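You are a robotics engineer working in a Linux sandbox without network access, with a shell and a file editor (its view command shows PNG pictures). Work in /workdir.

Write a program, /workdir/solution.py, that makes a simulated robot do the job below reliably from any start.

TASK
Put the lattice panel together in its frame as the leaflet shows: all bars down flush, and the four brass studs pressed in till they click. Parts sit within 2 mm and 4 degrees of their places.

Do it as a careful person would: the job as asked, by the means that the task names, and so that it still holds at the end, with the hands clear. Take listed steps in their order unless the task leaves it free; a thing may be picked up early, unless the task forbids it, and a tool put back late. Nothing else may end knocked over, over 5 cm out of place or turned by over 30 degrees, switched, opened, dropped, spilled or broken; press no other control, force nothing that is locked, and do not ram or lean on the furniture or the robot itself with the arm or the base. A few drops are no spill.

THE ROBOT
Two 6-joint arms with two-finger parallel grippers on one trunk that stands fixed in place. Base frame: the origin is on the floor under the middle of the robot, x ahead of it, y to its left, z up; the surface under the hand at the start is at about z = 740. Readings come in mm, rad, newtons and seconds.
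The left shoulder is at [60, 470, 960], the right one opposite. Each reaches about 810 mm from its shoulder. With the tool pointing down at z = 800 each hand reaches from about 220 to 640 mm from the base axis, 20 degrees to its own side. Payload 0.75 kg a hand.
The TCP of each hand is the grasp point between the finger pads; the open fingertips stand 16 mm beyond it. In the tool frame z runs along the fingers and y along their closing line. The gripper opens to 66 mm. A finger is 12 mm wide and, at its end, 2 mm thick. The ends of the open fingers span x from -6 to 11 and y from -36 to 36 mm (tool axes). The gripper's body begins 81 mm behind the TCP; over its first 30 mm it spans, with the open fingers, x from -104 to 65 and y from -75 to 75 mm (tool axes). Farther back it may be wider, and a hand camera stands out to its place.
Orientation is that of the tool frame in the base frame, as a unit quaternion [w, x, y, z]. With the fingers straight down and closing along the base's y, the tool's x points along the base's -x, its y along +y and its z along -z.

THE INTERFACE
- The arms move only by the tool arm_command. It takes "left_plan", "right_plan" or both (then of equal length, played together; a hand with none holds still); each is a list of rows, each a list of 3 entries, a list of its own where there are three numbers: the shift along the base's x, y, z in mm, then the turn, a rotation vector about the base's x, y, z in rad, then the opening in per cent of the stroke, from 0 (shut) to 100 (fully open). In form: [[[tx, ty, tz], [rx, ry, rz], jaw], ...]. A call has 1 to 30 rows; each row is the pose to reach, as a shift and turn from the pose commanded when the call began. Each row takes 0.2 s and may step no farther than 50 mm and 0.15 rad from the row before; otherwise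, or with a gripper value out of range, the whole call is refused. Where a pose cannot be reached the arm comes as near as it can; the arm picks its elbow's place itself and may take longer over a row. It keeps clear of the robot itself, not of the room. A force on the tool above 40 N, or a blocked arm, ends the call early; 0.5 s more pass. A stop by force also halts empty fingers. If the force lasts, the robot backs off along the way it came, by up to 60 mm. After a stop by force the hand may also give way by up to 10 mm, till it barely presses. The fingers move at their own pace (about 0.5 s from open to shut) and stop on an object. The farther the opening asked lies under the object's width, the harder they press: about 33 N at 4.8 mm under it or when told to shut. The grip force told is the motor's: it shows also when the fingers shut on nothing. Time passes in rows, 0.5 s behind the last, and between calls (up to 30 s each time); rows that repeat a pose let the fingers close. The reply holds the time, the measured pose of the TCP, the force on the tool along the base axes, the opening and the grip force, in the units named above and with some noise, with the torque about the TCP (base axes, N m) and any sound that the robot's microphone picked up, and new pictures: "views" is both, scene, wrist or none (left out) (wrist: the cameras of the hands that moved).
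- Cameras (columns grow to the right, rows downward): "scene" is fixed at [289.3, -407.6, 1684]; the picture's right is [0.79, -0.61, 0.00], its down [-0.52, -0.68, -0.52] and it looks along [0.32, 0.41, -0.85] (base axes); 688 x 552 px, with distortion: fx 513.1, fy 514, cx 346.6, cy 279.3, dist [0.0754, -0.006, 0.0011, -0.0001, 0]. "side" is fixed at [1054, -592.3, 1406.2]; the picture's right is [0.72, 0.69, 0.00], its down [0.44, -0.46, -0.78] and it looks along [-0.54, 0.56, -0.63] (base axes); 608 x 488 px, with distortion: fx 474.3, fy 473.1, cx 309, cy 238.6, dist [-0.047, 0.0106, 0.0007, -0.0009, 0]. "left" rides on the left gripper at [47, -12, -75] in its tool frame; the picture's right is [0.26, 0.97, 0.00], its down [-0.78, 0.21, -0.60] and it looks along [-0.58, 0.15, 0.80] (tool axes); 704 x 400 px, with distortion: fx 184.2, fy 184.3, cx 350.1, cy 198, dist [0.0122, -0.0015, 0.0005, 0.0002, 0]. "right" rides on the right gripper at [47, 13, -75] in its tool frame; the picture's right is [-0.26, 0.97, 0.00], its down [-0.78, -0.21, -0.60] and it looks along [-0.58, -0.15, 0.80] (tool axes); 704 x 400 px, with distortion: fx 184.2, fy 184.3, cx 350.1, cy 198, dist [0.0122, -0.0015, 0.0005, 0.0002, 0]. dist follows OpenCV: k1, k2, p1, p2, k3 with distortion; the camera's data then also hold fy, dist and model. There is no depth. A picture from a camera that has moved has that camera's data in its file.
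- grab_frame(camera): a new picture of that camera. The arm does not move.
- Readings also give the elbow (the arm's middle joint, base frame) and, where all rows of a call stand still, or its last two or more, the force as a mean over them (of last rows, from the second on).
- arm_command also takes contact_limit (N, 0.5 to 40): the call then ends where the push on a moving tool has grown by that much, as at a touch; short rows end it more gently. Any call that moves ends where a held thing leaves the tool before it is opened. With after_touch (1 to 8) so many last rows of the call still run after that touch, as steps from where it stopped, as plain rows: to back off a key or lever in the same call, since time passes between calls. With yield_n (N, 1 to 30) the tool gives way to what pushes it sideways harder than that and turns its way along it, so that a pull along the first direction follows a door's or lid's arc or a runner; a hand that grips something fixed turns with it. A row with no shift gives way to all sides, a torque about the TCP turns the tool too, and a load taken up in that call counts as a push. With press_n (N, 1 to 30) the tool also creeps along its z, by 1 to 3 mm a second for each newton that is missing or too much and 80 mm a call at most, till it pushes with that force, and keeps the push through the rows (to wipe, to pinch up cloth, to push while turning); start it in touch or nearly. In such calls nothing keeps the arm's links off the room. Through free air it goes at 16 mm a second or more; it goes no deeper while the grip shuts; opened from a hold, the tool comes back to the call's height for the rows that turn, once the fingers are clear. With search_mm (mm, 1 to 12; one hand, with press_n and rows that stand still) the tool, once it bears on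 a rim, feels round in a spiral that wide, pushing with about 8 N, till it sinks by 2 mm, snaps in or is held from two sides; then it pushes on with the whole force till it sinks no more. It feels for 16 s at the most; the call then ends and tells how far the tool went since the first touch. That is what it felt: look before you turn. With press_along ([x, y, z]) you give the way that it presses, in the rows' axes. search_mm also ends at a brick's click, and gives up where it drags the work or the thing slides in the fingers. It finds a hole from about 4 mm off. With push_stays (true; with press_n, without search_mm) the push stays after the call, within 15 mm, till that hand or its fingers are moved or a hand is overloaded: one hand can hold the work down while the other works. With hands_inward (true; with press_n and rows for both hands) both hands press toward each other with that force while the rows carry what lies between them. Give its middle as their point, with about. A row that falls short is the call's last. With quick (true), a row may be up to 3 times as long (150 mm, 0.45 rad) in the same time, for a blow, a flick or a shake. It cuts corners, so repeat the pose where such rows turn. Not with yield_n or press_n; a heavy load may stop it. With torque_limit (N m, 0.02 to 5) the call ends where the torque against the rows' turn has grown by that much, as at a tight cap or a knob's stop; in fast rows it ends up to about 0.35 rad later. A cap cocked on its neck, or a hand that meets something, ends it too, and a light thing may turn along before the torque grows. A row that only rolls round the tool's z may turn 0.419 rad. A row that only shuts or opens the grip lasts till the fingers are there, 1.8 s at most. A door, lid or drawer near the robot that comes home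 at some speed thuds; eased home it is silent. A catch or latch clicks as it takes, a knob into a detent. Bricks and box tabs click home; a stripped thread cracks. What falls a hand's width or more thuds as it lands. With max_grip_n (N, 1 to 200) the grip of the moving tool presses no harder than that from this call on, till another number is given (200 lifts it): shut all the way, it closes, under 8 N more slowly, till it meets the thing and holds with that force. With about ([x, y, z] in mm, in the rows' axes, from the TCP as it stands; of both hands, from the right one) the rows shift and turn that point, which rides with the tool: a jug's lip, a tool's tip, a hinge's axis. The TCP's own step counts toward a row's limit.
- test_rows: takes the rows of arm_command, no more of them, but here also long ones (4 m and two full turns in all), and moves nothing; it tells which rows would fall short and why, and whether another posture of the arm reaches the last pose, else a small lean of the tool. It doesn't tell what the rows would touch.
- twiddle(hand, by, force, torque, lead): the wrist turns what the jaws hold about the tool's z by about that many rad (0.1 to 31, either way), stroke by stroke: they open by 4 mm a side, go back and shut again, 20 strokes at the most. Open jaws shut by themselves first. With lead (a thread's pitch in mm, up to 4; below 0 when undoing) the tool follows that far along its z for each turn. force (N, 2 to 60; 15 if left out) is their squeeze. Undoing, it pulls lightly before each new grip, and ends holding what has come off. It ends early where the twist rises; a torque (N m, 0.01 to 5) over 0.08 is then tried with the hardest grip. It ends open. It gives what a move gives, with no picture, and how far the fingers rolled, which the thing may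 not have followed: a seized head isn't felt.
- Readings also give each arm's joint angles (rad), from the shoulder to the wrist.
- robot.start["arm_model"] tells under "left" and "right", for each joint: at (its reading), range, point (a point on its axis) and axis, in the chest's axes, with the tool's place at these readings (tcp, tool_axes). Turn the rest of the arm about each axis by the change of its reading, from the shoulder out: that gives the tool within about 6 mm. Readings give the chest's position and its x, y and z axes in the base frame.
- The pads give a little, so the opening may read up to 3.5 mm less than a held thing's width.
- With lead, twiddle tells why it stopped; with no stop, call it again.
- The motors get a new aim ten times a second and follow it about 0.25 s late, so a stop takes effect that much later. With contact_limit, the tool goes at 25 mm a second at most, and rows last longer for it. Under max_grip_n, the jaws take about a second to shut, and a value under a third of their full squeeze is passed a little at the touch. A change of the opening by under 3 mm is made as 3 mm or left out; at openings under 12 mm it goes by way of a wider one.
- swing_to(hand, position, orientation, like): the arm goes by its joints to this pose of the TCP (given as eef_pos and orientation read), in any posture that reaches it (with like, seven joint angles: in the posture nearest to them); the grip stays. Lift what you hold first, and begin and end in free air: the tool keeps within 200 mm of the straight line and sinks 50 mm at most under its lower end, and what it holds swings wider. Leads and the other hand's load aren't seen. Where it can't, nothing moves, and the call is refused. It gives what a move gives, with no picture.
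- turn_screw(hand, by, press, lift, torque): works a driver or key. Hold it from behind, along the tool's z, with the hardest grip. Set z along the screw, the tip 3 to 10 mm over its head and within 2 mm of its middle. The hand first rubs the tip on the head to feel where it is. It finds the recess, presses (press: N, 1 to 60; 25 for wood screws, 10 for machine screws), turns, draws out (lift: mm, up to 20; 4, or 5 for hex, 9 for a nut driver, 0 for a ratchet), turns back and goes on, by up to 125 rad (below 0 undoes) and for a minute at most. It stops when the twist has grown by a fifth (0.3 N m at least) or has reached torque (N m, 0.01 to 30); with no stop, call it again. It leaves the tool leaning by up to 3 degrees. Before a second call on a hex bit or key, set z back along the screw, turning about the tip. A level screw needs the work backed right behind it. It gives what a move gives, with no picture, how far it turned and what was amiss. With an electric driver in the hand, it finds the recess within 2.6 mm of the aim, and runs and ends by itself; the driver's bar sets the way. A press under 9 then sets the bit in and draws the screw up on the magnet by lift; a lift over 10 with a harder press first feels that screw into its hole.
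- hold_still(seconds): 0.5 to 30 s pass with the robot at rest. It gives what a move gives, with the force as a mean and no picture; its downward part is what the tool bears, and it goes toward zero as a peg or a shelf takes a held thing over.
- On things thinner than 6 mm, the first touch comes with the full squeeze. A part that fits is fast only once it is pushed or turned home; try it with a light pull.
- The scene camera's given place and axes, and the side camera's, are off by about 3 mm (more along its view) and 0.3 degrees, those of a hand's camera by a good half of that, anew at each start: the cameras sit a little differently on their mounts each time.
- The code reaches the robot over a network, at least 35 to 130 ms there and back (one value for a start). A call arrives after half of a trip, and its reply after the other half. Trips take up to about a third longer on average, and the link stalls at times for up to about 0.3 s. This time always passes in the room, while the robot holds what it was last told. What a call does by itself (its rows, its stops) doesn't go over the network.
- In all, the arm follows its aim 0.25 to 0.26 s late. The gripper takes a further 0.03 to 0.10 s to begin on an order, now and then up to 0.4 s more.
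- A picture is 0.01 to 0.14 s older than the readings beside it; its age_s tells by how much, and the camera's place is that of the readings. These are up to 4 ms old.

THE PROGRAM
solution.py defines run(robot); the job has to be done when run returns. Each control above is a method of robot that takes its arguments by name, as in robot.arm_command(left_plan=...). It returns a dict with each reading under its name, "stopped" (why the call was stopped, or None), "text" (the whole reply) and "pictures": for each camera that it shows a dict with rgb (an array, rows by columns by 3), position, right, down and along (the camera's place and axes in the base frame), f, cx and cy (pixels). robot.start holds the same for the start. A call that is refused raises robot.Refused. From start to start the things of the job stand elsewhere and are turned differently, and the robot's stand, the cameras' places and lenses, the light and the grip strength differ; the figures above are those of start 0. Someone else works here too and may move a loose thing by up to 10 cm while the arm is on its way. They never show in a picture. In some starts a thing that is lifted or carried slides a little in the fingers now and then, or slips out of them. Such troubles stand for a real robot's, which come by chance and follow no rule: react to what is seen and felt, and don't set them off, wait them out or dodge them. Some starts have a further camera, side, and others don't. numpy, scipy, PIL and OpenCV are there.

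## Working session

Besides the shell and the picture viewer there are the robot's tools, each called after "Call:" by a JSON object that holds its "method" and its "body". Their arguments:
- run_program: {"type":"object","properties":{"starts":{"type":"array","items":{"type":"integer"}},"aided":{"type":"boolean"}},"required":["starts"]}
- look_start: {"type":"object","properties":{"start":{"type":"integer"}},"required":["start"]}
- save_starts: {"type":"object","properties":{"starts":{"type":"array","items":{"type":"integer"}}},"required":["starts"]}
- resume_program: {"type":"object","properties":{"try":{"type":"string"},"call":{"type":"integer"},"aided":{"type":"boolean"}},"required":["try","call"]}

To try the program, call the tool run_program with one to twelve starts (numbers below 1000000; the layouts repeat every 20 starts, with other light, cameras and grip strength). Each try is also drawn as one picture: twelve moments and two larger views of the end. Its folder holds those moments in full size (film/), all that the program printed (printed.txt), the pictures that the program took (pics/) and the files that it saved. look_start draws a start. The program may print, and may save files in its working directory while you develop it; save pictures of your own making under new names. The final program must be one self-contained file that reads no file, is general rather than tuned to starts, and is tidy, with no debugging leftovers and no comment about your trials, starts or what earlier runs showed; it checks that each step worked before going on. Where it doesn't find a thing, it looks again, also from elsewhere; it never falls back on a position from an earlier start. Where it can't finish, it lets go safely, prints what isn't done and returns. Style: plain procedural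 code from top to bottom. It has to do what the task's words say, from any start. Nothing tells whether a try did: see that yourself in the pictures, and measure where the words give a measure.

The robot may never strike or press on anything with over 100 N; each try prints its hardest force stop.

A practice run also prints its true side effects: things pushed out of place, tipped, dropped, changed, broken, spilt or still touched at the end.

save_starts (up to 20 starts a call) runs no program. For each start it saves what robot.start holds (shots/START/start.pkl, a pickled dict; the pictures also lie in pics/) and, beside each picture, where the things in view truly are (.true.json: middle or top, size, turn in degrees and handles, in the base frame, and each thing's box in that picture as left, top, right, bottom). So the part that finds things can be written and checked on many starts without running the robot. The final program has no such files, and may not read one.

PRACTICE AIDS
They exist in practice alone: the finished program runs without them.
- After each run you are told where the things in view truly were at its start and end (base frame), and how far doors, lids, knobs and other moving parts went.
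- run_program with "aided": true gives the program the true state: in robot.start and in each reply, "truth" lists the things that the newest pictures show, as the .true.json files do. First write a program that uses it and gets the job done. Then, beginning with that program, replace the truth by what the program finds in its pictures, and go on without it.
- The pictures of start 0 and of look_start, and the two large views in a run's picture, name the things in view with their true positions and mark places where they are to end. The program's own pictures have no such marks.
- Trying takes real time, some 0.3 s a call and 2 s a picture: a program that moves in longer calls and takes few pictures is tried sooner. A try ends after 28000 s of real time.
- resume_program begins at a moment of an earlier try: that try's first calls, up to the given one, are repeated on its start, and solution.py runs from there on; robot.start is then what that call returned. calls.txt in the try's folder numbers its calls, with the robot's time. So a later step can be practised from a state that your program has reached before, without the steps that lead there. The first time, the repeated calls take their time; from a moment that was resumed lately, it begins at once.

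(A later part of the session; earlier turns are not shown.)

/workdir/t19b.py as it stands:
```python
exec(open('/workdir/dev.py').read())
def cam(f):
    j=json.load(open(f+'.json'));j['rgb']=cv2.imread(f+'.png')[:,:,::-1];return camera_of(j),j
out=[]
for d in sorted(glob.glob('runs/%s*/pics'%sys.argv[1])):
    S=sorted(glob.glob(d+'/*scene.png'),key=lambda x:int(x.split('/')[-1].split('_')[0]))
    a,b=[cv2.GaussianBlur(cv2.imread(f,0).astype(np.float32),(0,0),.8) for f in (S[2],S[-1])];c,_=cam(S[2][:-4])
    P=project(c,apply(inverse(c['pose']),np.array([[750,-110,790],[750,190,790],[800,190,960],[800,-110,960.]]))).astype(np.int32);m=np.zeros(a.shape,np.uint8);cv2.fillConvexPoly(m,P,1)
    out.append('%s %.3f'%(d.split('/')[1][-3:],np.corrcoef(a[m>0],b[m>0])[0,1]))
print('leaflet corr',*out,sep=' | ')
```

Call:
{"method": "run_program", "body": {"starts": [212,213,214,215,216,217,218,219,220,221,222,223], "aided": false}}

```text
start 212: the program ran to its end; ended at 1086 s after 624 calls; force stops 0; side effects: none; picture: runs/067_start212/film.png
truly, at the start (base frame, mm): long teak bar middle [597.0, -175.0, 752.0], turned 3.0 degrees; long teak bar middle [590.0, -217.0, 752.0], turned 2.0 degrees; long teak bar middle [603.0, -277.0, 752.0], turned 3.0 degrees; long teak bar middle [593.0, -320.0, 752.0], turned -1.0 degrees; short ash bar middle [441.0, 394.0, 752.0], turned -93.0 degrees; short ash bar middle [500.0, 380.0, 752.0], turned -83.0 degrees; short ash bar middle [569.0, 340.0, 752.0], turned -85.0 degrees; short ash bar middle [610.0, 376.0, 752.0], turned -88.0 degrees; short ash bar middle [659.0, 357.0, 752.0], turned -94.0 degrees; short ash bar middle [706.0, 420.0, 752.0], turned -93.0 degrees; brass stud middle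 [509.0, -380.0, 758.0], turned -90.0 degrees; brass stud middle [561.0, -380.0, 758.0], turned -90.0 degrees; brass stud middle [613.0, -380.0, 758.0], turned -90.0 degrees; brass stud middle [665.0, -380.0, 758.0], turned -90.0 degrees; tool tray middle [395.0, -700.0, 757.0], turned -90.0 degrees; pocket level middle [467.0, -700.0, 760.0], turned -87.0 degrees
truly, at the end (base frame, mm): long teak bar middle [508.0, 40.0, 752.0], turned 90.0 degrees; long teak bar middle [550.0, 40.0, 752.0], turned 90.0 degrees; long teak bar middle [634.0, 40.0, 752.0], turned 90.0 degrees; long teak bar middle [592.0, 40.0, 752.0], turned 90.0 degrees; short ash bar middle [571.0, 145.0, 752.0], turned 0.0 degrees; short ash bar middle [571.0, 103.0, 752.0], turned 0.0 degrees; short ash bar middle [571.0, 61.0, 752.0], turned 0.0 degrees; short ash bar middle [571.0, 19.0, 752.0], turned 0.0 degrees; short ash bar middle [571.0, -23.0, 752.0], turned 180.0 degrees; short ash bar middle [571.0, -65.0, 752.0], turned 180.0 degrees; brass stud middle [460.0, -113.0, 764.0], turned -14.0 degrees; brass stud middle [682.0, -113.0, 764.0], turned -15.0 degrees; brass stud middle [460.0, 193.0, 764.0], turned 28.0 degrees; brass stud middle [682.0, 193.0, 764.0], turned 8.0 degrees
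Done: all bars are flush and the four studs have clicked.

start 213: the program ran to its end; ended at 986 s after 545 calls; force stops 0; side effects: none; picture: runs/067_start213/film.png
truly, at the start (base frame, mm): long teak bar middle [612.0, -179.0, 752.0], turned 0.0 degrees; long teak bar middle [582.0, -233.0, 752.0], turned -3.0 degrees; long teak bar middle [604.0, -277.0, 752.0], turned 1.0 degrees; long teak bar middle [558.0, -326.0, 752.0], turned -5.0 degrees; short ash bar middle [449.0, 370.0, 752.0], turned -87.0 degrees; short ash bar middle [513.0, 331.0, 752.0], turned -84.0 degrees; short ash bar middle [565.0, 399.0, 752.0], turned -88.0 degrees; short ash bar middle [616.0, 356.0, 752.0], turned -92.0 degrees; short ash bar middle [660.0, 354.0, 752.0], turned -89.0 degrees; short ash bar middle [701.0, 399.0, 752.0], turned -91.0 degrees; brass stud middle [509.0, -380.0, 758.0], turned -90.0 degrees; brass stud middle [561.0, -380.0, 758.0], turned -90.0 degrees; brass stud middle [613.0, -380.0, 758.0], turned -90.0 degrees; brass stud middle [665.0, -380.0, 758.0], turned -90.0 degrees; lattice frame middle [572.0, 40.0, 752.0], turned -90.0 degrees
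truly, at the end (base frame, mm): long teak bar middle [509.0, 40.0, 752.0], turned 90.0 degrees; long teak bar middle [551.0, 40.0, 752.0], turned 90.0 degrees; long teak bar middle [593.0, 40.0, 752.0], turned 90.0 degrees; long teak bar middle [635.0, 40.0, 752.0], turned 90.0 degrees; short ash bar middle [572.0, 145.0, 752.0], turned 0.0 degrees; short ash bar middle [572.0, 19.0, 752.0], turned 0.0 degrees; short ash bar middle [572.0, 103.0, 752.0], turned 0.0 degrees; short ash bar middle [572.0, 61.0, 752.0], turned 0.0 degrees; short ash bar middle [572.0, -23.0, 752.0], turned -180.0 degrees; short ash bar middle [573.0, -65.0, 752.0], turned -180.0 degrees; brass stud middle [462.0, -113.0, 764.0], turned -14.0 degrees; brass stud middle [684.0, -112.0, 764.0], turned -14.0 degrees; brass stud middle [461.0, 193.0, 764.0], turned -75.0 degrees; brass stud middle [683.0, 194.0, 764.0], turned 17.0 degrees
Done: all bars are flush and the four studs have clicked.

start 214: the program ran to its end; ended at 1018 s after 554 calls; force stops 0; side effects: none; picture: runs/067_start214/film.png
truly, at the start (base frame, mm): long teak bar middle [558.0, -176.0, 752.0], turned 4.0 degrees; long teak bar middle [635.0, -238.0, 752.0], turned -1.0 degrees; long teak bar middle [610.0, -279.0, 752.0], turned -1.0 degrees; long teak bar middle [594.0, -329.0, 752.0], turned -1.0 degrees; short ash bar middle [348.0, 281.0, 752.0], turned -128.0 degrees; short ash bar middle [466.0, 352.0, 752.0], turned -82.0 degrees; short ash bar middle [542.0, 413.0, 752.0], turned -84.0 degrees; short ash bar middle [599.0, 422.0, 752.0], turned -83.0 degrees; short ash bar middle [660.0, 374.0, 752.0], turned -94.0 degrees; short ash bar middle [723.0, 389.0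, 752.0], turned -77.0 degrees; brass stud middle [509.0, -380.0, 758.0], turned -90.0 degrees; brass stud middle [561.0, -380.0, 758.0], turned -90.0 degrees; brass stud middle [613.0, -380.0, 758.0], turned -90.0 degrees; brass stud middle [665.0, -380.0, 758.0], turned -90.0 degrees; lattice frame middle [572.0, 40.0, 752.0], turned -90.0 degrees
truly, at the end (base frame, mm): long teak bar middle [551.0, 40.0, 752.0], turned 90.0 degrees; long teak bar middle [509.0, 40.0, 752.0], turned 90.0 degrees; long teak bar middle [593.0, 40.0, 752.0], turned 90.0 degrees; long teak bar middle [635.0, 40.0, 752.0], turned 90.0 degrees; short ash bar middle [572.0, 145.0, 752.0], turned 0.0 degrees; short ash bar middle [572.0, 61.0, 752.0], turned 0.0 degrees; short ash bar middle [572.0, 103.0, 752.0], turned 0.0 degrees; short ash bar middle [572.0, 19.0, 752.0], turned 0.0 degrees; short ash bar middle [572.0, -23.0, 752.0], turned -180.0 degrees; short ash bar middle [572.0, -65.0, 752.0], turned -180.0 degrees; brass stud middle [461.0, -113.0, 764.0], turned -105.0 degrees; brass stud middle [683.0, -113.0, 764.0], turned -152.0 degrees; brass stud middle [683.0, 193.0, 764.0], turned 2.0 degrees; brass stud middle [461.0, 193.0, 764.0], turned 15.0 degrees
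Done: all bars are flush and the four studs have clicked.

start 215: the program ran to its end; ended at 1093 s after 597 calls; force stops 0; side effects: none; picture: runs/067_start215/film.png
truly, at the start (base frame, mm): long teak bar middle [679.0, -186.0, 752.0], turned -3.0 degrees; long teak bar middle [589.0, -235.0, 752.0], turned -2.0 degrees; long teak bar middle [612.0, -274.0, 752.0], turned 1.0 degrees; long teak bar middle [598.0, -328.0, 752.0], turned 2.0 degrees; short ash bar middle [382.0, 284.0, 752.0], turned -81.0 degrees; short ash bar middle [521.0, 402.0, 752.0], turned -97.0 degrees; short ash bar middle [571.0, 374.0, 752.0], turned -93.0 degrees; short ash bar middle [613.0, 365.0, 752.0], turned -86.0 degrees; short ash bar middle [658.0, 374.0, 752.0], turned -89.0 degrees; short ash bar middle [711.0, 399.0, 752.0], turned -90.0 degrees; brass stud middle [509.0, -380.0, 758.0], turned -90.0 degrees; brass stud middle [561.0, -380.0, 758.0], turned -90.0 degrees; brass stud middle [613.0, -380.0, 758.0], turned -90.0 degrees; brass stud middle [665.0, -380.0, 758.0], turned -90.0 degrees; lattice frame middle [572.0, 40.0, 752.0], turned -90.0 degrees
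truly, at the end (base frame, mm): long teak bar middle [509.0, 40.0, 752.0], turned 90.0 degrees; long teak bar middle [551.0, 40.0, 752.0], turned 90.0 degrees; long teak bar middle [635.0, 40.0, 752.0], turned 90.0 degrees; long teak bar middle [593.0, 40.0, 752.0], turned 90.0 degrees; short ash bar middle [572.0, 145.0, 752.0], turned 180.0 degrees; short ash bar middle [571.0, 19.0, 752.0], turned 0.0 degrees; short ash bar middle [571.0, 61.0, 752.0], turned 180.0 degrees; short ash bar middle [572.0, 103.0, 752.0], turned 180.0 degrees; short ash bar middle [571.0, -23.0, 752.0], turned 180.0 degrees; short ash bar middle [571.0, -65.0, 752.0], turned 180.0 degrees; brass stud middle [461.0, -113.0, 764.0], turned -89.0 degrees; brass stud middle [683.0, 193.0, 764.0], turned -1.0 degrees; brass stud middle [461.0, 193.0, 764.0], turned -90.0 degrees; brass stud middle [683.0, -113.0, 764.0], turned -101.0 degrees
Done: all bars are flush and the four studs have clicked.

start 216: the program ran to its end; ended at 1137 s after 626 calls; force stops 0; side effects: none; picture: runs/067_start216/film.png
truly, at the start (base frame, mm): long teak bar middle [635.0, -175.0, 752.0], turned 3.0 degrees; long teak bar middle [523.0, -215.0, 752.0], turned 1.0 degrees; long teak bar middle [593.0, -278.0, 752.0], turned -3.0 degrees; long teak bar middle [612.0, -325.0, 752.0], turned 3.0 degrees; short ash bar middle [435.0, 372.0, 752.0], turned -89.0 degrees; short ash bar middle [521.0, 426.0, 752.0], turned -93.0 degrees; short ash bar middle [564.0, 343.0, 752.0], turned -90.0 degrees; short ash bar middle [612.0, 359.0, 752.0], turned -92.0 degrees; short ash bar middle [660.0, 391.0, 752.0], turned -85.0 degrees; short ash bar middle [702.0, 385.0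, 752.0], turned -88.0 degrees; brass stud middle [509.0, -380.0, 758.0], turned -90.0 degrees; brass stud middle [561.0, -380.0, 758.0], turned -90.0 degrees; brass stud middle [613.0, -380.0, 758.0], turned -90.0 degrees; brass stud middle [665.0, -380.0, 758.0], turned -90.0 degrees; lattice frame middle [572.0, 40.0, 752.0], turned -90.0 degrees
truly, at the end (base frame, mm): long teak bar middle [509.0, 39.0, 752.0], turned 90.0 degrees; long teak bar middle [551.0, 39.0, 752.0], turned 90.0 degrees; long teak bar middle [635.0, 39.0, 752.0], turned 90.0 degrees; long teak bar middle [593.0, 39.0, 752.0], turned 90.0 degrees; short ash bar middle [571.0, 144.0, 752.0], turned 0.0 degrees; short ash bar middle [571.0, 18.0, 752.0], turned -180.0 degrees; short ash bar middle [571.0, 60.0, 752.0], turned 0.0 degrees; short ash bar middle [571.0, 102.0, 752.0], turned 0.0 degrees; short ash bar middle [572.0, -24.0, 752.0], turned -180.0 degrees; short ash bar middle [572.0, -66.0, 752.0], turned -180.0 degrees; brass stud middle [461.0, -114.0, 764.0], turned -15.0 degrees; brass stud middle [683.0, -113.0, 764.0], turned -15.0 degrees; brass stud middle [683.0, 193.0, 764.0], turned -13.0 degrees; brass stud middle [461.0, 192.0, 764.0], turned 16.0 degrees
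Done: all bars are flush and the four studs have clicked.

start 217: the program ran to its end; ended at 1110 s after 614 calls; force stops 0; side effects: none; picture: runs/067_start217/film.png
truly, at the start (base frame, mm): long teak bar middle [612.0, -182.0, 752.0], turned 1.0 degrees; long teak bar middle [519.0, -221.0, 752.0], turned -3.0 degrees; long teak bar middle [575.0, -266.0, 752.0], turned -1.0 degrees; long teak bar middle [569.0, -316.0, 752.0], turned 3.0 degrees; short ash bar middle [394.0, 284.0, 752.0], turned -102.0 degrees; short ash bar middle [506.0, 419.0, 752.0], turned -92.0 degrees; short ash bar middle [559.0, 368.0, 752.0], turned -90.0 degrees; short ash bar middle [601.0, 343.0, 752.0], turned -94.0 degrees; short ash bar middle [668.0, 376.0, 752.0], turned -92.0 degrees; short ash bar middle [762.0, 394.0, 752.0], turned -109.0 degrees; brass stud middle [509.0, -380.0, 758.0], turned -90.0 degrees; brass stud middle [561.0, -380.0, 758.0], turned -90.0 degrees; brass stud middle [613.0, -380.0, 758.0], turned -90.0 degrees; brass stud middle [665.0, -380.0, 758.0], turned -90.0 degrees; lattice frame middle [572.0, 40.0, 752.0], turned -90.0 degrees
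truly, at the end (base frame, mm): long teak bar middle [509.0, 40.0, 752.0], turned 90.0 degrees; long teak bar middle [551.0, 40.0, 752.0], turned 90.0 degrees; long teak bar middle [635.0, 40.0, 752.0], turned 90.0 degrees; long teak bar middle [593.0, 40.0, 752.0], turned 90.0 degrees; short ash bar middle [572.0, 145.0, 752.0], turned 0.0 degrees; short ash bar middle [572.0, 103.0, 752.0], turned 0.0 degrees; short ash bar middle [572.0, 61.0, 752.0], turned 0.0 degrees; short ash bar middle [572.0, 19.0, 752.0], turned 0.0 degrees; short ash bar middle [572.0, -23.0, 752.0], turned -180.0 degrees; short ash bar middle [572.0, -65.0, 752.0], turned 0.0 degrees; brass stud middle [461.0, -113.0, 764.0], turned -14.0 degrees; brass stud middle [682.0, 194.0, 764.0], turned -74.0 degrees; brass stud middle [460.0, 193.0, 764.0], turned -1.0 degrees; brass stud middle [683.0, -112.0, 764.0], turned -106.0 degrees
Done: all bars are flush and the four studs have clicked.

start 218: the program ran to its end; ended at 1040 s after 580 calls; force stops 0; side effects: none; picture: runs/067_start218/film.png
truly, at the start (base frame, mm): long teak bar middle [613.0, -182.0, 752.0], turned -1.0 degrees; long teak bar middle [588.0, -228.0, 752.0], turned -3.0 degrees; long teak bar middle [591.0, -269.0, 752.0], turned -2.0 degrees; long teak bar middle [594.0, -326.0, 752.0], turned -5.0 degrees; short ash bar middle [381.0, 286.0, 752.0], turned -92.0 degrees; short ash bar middle [474.0, 357.0, 752.0], turned -97.0 degrees; short ash bar middle [534.0, 382.0, 752.0], turned -82.0 degrees; short ash bar middle [592.0, 338.0, 752.0], turned -96.0 degrees; short ash bar middle [638.0, 369.0, 752.0], turned -92.0 degrees; short ash bar middle [737.0, 386.0, 752.0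], turned -61.0 degrees; brass stud middle [509.0, -380.0, 758.0], turned -90.0 degrees; brass stud middle [561.0, -380.0, 758.0], turned -90.0 degrees; brass stud middle [613.0, -380.0, 758.0], turned -90.0 degrees; brass stud middle [665.0, -380.0, 758.0], turned -90.0 degrees; tool tray middle [395.0, -700.0, 757.0], turned -90.0 degrees; pocket level middle [467.0, -700.0, 760.0], turned -87.0 degrees
truly, at the end (base frame, mm): long teak bar middle [509.0, 40.0, 752.0], turned 90.0 degrees; long teak bar middle [635.0, 40.0, 752.0], turned 90.0 degrees; long teak bar middle [593.0, 40.0, 752.0], turned 90.0 degrees; long teak bar middle [551.0, 40.0, 752.0], turned 90.0 degrees; short ash bar middle [571.0, 145.0, 752.0], turned 0.0 degrees; short ash bar middle [571.0, 103.0, 752.0], turned -180.0 degrees; short ash bar middle [572.0, 61.0, 752.0], turned 0.0 degrees; short ash bar middle [572.0, 19.0, 752.0], turned 0.0 degrees; short ash bar middle [572.0, -23.0, 752.0], turned -180.0 degrees; short ash bar middle [572.0, -65.0, 752.0], turned -180.0 degrees; brass stud middle [461.0, -113.0, 764.0], turned -30.0 degrees; brass stud middle [682.0, 194.0, 764.0], turned -15.0 degrees; brass stud middle [460.0, 193.0, 764.0], turned -103.0 degrees; brass stud middle [683.0, -112.0, 764.0], turned -30.0 degrees
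Done: all bars are flush and the four studs have clicked.

start 219: the program ran to its end; ended at 1096 s after 619 calls; force stops 0; side effects: none; picture: runs/067_start219/film.png
truly, at the start (base frame, mm): long teak bar middle [685.0, -189.0, 752.0], turned -1.0 degrees; long teak bar middle [609.0, -239.0, 752.0], turned -1.0 degrees; long teak bar middle [600.0, -273.0, 752.0], turned 1.0 degrees; long teak bar middle [583.0, -320.0, 752.0], turned -4.0 degrees; short ash bar middle [362.0, 331.0, 752.0], turned -112.0 degrees; short ash bar middle [458.0, 388.0, 752.0], turned -87.0 degrees; short ash bar middle [541.0, 359.0, 752.0], turned -70.0 degrees; short ash bar middle [614.0, 388.0, 752.0], turned -89.0 degrees; short ash bar middle [654.0, 360.0, 752.0], turned -93.0 degrees; short ash bar middle [707.0, 373.0, 752.0], turned -92.0 degrees; brass stud middle [509.0, -380.0, 758.0], turned -90.0 degrees; brass stud middle [561.0, -380.0, 758.0], turned -90.0 degrees; brass stud middle [613.0, -380.0, 758.0], turned -90.0 degrees; brass stud middle [665.0, -380.0, 758.0], turned -90.0 degrees; tool tray middle [395.0, -700.0, 757.0], turned -90.0 degrees; pocket level middle [467.0, -700.0, 760.0], turned -87.0 degrees
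truly, at the end (base frame, mm): long teak bar middle [509.0, 40.0, 752.0], turned 90.0 degrees; long teak bar middle [635.0, 40.0, 752.0], turned 90.0 degrees; long teak bar middle [551.0, 40.0, 752.0], turned 90.0 degrees; long teak bar middle [593.0, 40.0, 752.0], turned 90.0 degrees; short ash bar middle [572.0, 145.0, 752.0], turned 0.0 degrees; short ash bar middle [572.0, 103.0, 752.0], turned 0.0 degrees; short ash bar middle [572.0, 19.0, 752.0], turned 0.0 degrees; short ash bar middle [572.0, 61.0, 752.0], turned 0.0 degrees; short ash bar middle [572.0, -23.0, 752.0], turned -180.0 degrees; short ash bar middle [572.0, -65.0, 752.0], turned -180.0 degrees; brass stud middle [461.0, -113.0, 764.0], turned -91.0 degrees; brass stud middle [683.0, -112.0, 764.0], turned -16.0 degrees; brass stud middle [461.0, 193.0, 764.0], turned 31.0 degrees; brass stud middle [683.0, 194.0, 764.0], turned 17.0 degrees
Done: all bars are flush and the four studs have clicked.

start 220: the program ran to its end; ended at 1107 s after 624 calls; force stops 0; side effects: none; picture: runs/067_start220/film.png
truly, at the start (base frame, mm): long teak bar middle [702.0, -189.0, 752.0], turned 3.0 degrees; long teak bar middle [606.0, -230.0, 752.0], turned -1.0 degrees; long teak bar middle [622.0, -280.0, 752.0], turned -2.0 degrees; long teak bar middle [629.0, -328.0, 752.0], turned -4.0 degrees; short ash bar middle [369.0, 285.0, 752.0], turned -75.0 degrees; short ash bar middle [491.0, 403.0, 752.0], turned -85.0 degrees; short ash bar middle [563.0, 361.0, 752.0], turned -95.0 degrees; short ash bar middle [612.0, 410.0, 752.0], turned -93.0 degrees; short ash bar middle [656.0, 396.0, 752.0], turned -91.0 degrees; short ash bar middle [692.0, 386.0, 752.0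], turned -90.0 degrees; brass stud middle [509.0, -380.0, 758.0], turned -90.0 degrees; brass stud middle [561.0, -380.0, 758.0], turned -90.0 degrees; brass stud middle [613.0, -380.0, 758.0], turned -90.0 degrees; brass stud middle [665.0, -380.0, 758.0], turned -90.0 degrees; tool tray middle [395.0, -700.0, 757.0], turned -90.0 degrees; pocket level middle [467.0, -700.0, 760.0], turned -87.0 degrees
truly, at the end (base frame, mm): long teak bar middle [509.0, 40.0, 752.0], turned 90.0 degrees; long teak bar middle [551.0, 40.0, 752.0], turned 90.0 degrees; long teak bar middle [635.0, 40.0, 752.0], turned 90.0 degrees; long teak bar middle [593.0, 40.0, 752.0], turned 90.0 degrees; short ash bar middle [572.0, 145.0, 752.0], turned 180.0 degrees; short ash bar middle [572.0, 103.0, 752.0], turned 0.0 degrees; short ash bar middle [572.0, 19.0, 752.0], turned 0.0 degrees; short ash bar middle [572.0, 61.0, 752.0], turned 0.0 degrees; short ash bar middle [572.0, -23.0, 752.0], turned 180.0 degrees; short ash bar middle [572.0, -65.0, 752.0], turned 180.0 degrees; brass stud middle [460.0, -112.0, 764.0], turned -17.0 degrees; brass stud middle [683.0, 193.0, 764.0], turned 1.0 degrees; brass stud middle [461.0, 194.0, 764.0], turned 14.0 degrees; brass stud middle [682.0, -113.0, 764.0], turned -106.0 degrees
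Done: all bars are flush and the four studs have clicked.

start 221: the program ran to its end; ended at 1112 s after 588 calls; force stops 0; side effects: none; picture: runs/067_start221/film.png
truly, at the start (base frame, mm): long teak bar middle [537.0, -182.0, 752.0], turned -2.0 degrees; long teak bar middle [616.0, -230.0, 752.0], turned -4.0 degrees; long teak bar middle [568.0, -280.0, 752.0], turned -3.0 degrees; long teak bar middle [611.0, -327.0, 752.0], turned 3.0 degrees; short ash bar middle [385.0, 338.0, 752.0], turned -121.0 degrees; short ash bar middle [513.0, 415.0, 752.0], turned -84.0 degrees; short ash bar middle [573.0, 403.0, 752.0], turned -89.0 degrees; short ash bar middle [610.0, 363.0, 752.0], turned -91.0 degrees; short ash bar middle [647.0, 366.0, 752.0], turned -88.0 degrees; short ash bar middle [710.0, 386.0, 752.0], turned -103.0 degrees; brass stud middle [509.0, -380.0, 758.0], turned -90.0 degrees; brass stud middle [561.0, -380.0, 758.0], turned -90.0 degrees; brass stud middle [613.0, -380.0, 758.0], turned -90.0 degrees; brass stud middle [665.0, -380.0, 758.0], turned -90.0 degrees; tool tray middle [395.0, -700.0, 757.0], turned -90.0 degrees; pocket level middle [467.0, -700.0, 760.0], turned -87.0 degrees
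truly, at the end (base frame, mm): long teak bar middle [551.0, 41.0, 752.0], turned 90.0 degrees; long teak bar middle [509.0, 41.0, 752.0], turned 90.0 degrees; long teak bar middle [635.0, 41.0, 752.0], turned 90.0 degrees; long teak bar middle [593.0, 41.0, 752.0], turned 90.0 degrees; short ash bar middle [572.0, 103.0, 752.0], turned -180.0 degrees; short ash bar middle [572.0, 61.0, 752.0], turned 0.0 degrees; short ash bar middle [572.0, 19.0, 752.0], turned 0.0 degrees; short ash bar middle [572.0, 145.0, 752.0], turned 0.0 degrees; short ash bar middle [572.0, -23.0, 752.0], turned -180.0 degrees; short ash bar middle [573.0, -65.0, 752.0], turned 0.0 degrees; brass stud middle [462.0, -113.0, 764.0], turned -16.0 degrees; brass stud middle [683.0, 194.0, 764.0], turned 3.0 degrees; brass stud middle [461.0, 193.0, 764.0], turned 47.0 degrees; brass stud middle [684.0, -112.0, 764.0], turned -27.0 degrees
Done: all bars are flush and the four studs have clicked.

start 222: the program ran to its end; ended at 1025 s after 573 calls; force stops 0; side effects: none; picture: runs/067_start222/film.png
truly, at the start (base frame, mm): long teak bar middle [605.0, -189.0, 752.0], turned -1.0 degrees; long teak bar middle [550.0, -237.0, 752.0], turned 0.0 degrees; long teak bar middle [612.0, -274.0, 752.0], turned 0.0 degrees; long teak bar middle [629.0, -329.0, 752.0], turned -2.0 degrees; short ash bar middle [437.0, 404.0, 752.0], turned -115.0 degrees; short ash bar middle [523.0, 422.0, 752.0], turned -94.0 degrees; short ash bar middle [564.0, 364.0, 752.0], turned -90.0 degrees; short ash bar middle [606.0, 379.0, 752.0], turned -97.0 degrees; short ash bar middle [664.0, 355.0, 752.0], turned -87.0 degrees; short ash bar middle [702.0, 376.0, 752.0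], turned -89.0 degrees; brass stud middle [509.0, -380.0, 758.0], turned -90.0 degrees; brass stud middle [561.0, -380.0, 758.0], turned -90.0 degrees; brass stud middle [613.0, -380.0, 758.0], turned -90.0 degrees; brass stud middle [665.0, -380.0, 758.0], turned -90.0 degrees; lattice frame middle [572.0, 40.0, 752.0], turned -90.0 degrees
truly, at the end (base frame, mm): long teak bar middle [510.0, 40.0, 752.0], turned 90.0 degrees; long teak bar middle [552.0, 40.0, 752.0], turned 90.0 degrees; long teak bar middle [636.0, 40.0, 752.0], turned 90.0 degrees; long teak bar middle [594.0, 40.0, 752.0], turned 90.0 degrees; short ash bar middle [573.0, 61.0, 752.0], turned 180.0 degrees; short ash bar middle [573.0, 145.0, 752.0], turned 180.0 degrees; short ash bar middle [573.0, 19.0, 752.0], turned 0.0 degrees; short ash bar middle [573.0, 103.0, 752.0], turned 0.0 degrees; short ash bar middle [573.0, -23.0, 752.0], turned 180.0 degrees; short ash bar middle [573.0, -65.0, 752.0], turned 180.0 degrees; brass stud middle [462.0, -112.0, 764.0], turned -18.0 degrees; brass stud middle [684.0, -113.0, 764.0], turned -16.0 degrees; brass stud middle [462.0, 194.0, 764.0], turned 14.0 degrees; brass stud middle [684.0, 193.0, 764.0], turned 15.0 degrees
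Done: all bars are flush and the four studs have clicked.

start 223: the program ran to its end; ended at 1060 s after 598 calls; force stops 0; side effects: none; picture: runs/067_start223/film.png
truly, at the start (base frame, mm): long teak bar middle [604.0, -181.0, 752.0], turned -3.0 degrees; long teak bar middle [585.0, -221.0, 752.0], turned 1.0 degrees; long teak bar middle [586.0, -265.0, 752.0], turned 0.0 degrees; long teak bar middle [620.0, -320.0, 752.0], turned 3.0 degrees; short ash bar middle [448.0, 380.0, 752.0], turned -77.0 degrees; short ash bar middle [533.0, 420.0, 752.0], turned -89.0 degrees; short ash bar middle [576.0, 347.0, 752.0], turned -91.0 degrees; short ash bar middle [612.0, 369.0, 752.0], turned -90.0 degrees; short ash bar middle [649.0, 353.0, 752.0], turned -93.0 degrees; short ash bar middle [702.0, 376.0, 752.0], turned -89.0 degrees; brass stud middle [509.0, -380.0, 758.0], turned -90.0 degrees; brass stud middle [561.0, -380.0, 758.0], turned -90.0 degrees; brass stud middle [613.0, -380.0, 758.0], turned -90.0 degrees; brass stud middle [665.0, -380.0, 758.0], turned -90.0 degrees; lattice frame middle [572.0, 40.0, 752.0], turned -90.0 degrees
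truly, at the end (base frame, mm): long teak bar middle [509.0, 40.0, 752.0], turned 90.0 degrees; long teak bar middle [551.0, 40.0, 752.0], turned 90.0 degrees; long teak bar middle [635.0, 40.0, 752.0], turned 90.0 degrees; long teak bar middle [593.0, 40.0, 752.0], turned 90.0 degrees; short ash bar middle [572.0, 103.0, 752.0], turned 0.0 degrees; short ash bar middle [572.0, 145.0, 752.0], turned 0.0 degrees; short ash bar middle [572.0, 61.0, 752.0], turned 0.0 degrees; short ash bar middle [572.0, 19.0, 752.0], turned 0.0 degrees; short ash bar middle [572.0, -23.0, 752.0], turned 180.0 degrees; short ash bar middle [572.0, -65.0, 752.0], turned 180.0 degrees; brass stud middle [461.0, -113.0, 764.0], turned -15.0 degrees; brass stud middle [683.0, -113.0, 764.0], turned -17.0 degrees; brass stud middle [461.0, 193.0, 764.0], turned -61.0 degrees; brass stud middle [683.0, 193.0, 764.0], turned 15.0 degrees
Done: all bars are flush and the four studs have clicked.
```

```bash
cd /workdir && python3 t19b.py 067; python3 t50.py 067; cat t50.py
```

```text
leaflet corr | 212 1.000 | 213 1.000 | 214 1.000 | 215 1.000 | 216 0.999 | 217 0.999 | 218 0.999 | 219 1.000 | 220 0.999 | 221 1.000 | 222 1.000 | 223 1.000
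220 ['135', '280.7', 's', 'swing_to'] ['157_scene.png', '171_scene.png']
import sys,glob,cv2,numpy as np,json
rows=[]
for d in sorted(glob.glob('/workdir/runs/%s_*'%sys.argv[1])):
    calls=[l.split() for l in open(d+'/calls.txt')]
    P=sorted((x for x in glob.glob(d+'/pics/*.png') if not x.split('/')[-1].startswith('000')),key=lambda x:int(x.split('/')[-1].split('_')[0]))
    grabs=[i for i,c in enumerate(calls) if c[-1]=='grab_frame']
    assert len(P)==len(grabs),(len(P),len(grabs))
    for i,c in enumerate(calls):
        if c[-1]=='swing_to' and i>1:
            bef=[p for p,g in zip(P,grabs) if g<i and 'scene' in p][-1:]
            aft=([p for p,g in zip(P,grabs) if g>i and "scene" in p] or bef)[:1]
            print(d[-3:],c,[p.split('/')[-1] for p in bef+aft])
            ims=[cv2.resize(cv2.imread(p)[90:520,130:560],None,fx=1.1,fy=1.1) for p in bef+aft]
            for im,t in zip(ims,('before','after')): cv2.putText(im,'%s call %s %s'%(d[-3:],c[0],t),(4,18),0,.6,(0,255,255),2)
            rows.append(np.hstack(ims))
while len(rows)%2: rows.append(rows[0]*0)
cv2.imwrite('v.png',np.vstack([np.hstack(rows[i:i+2]) for i in range(0,len(rows),2)]))
```

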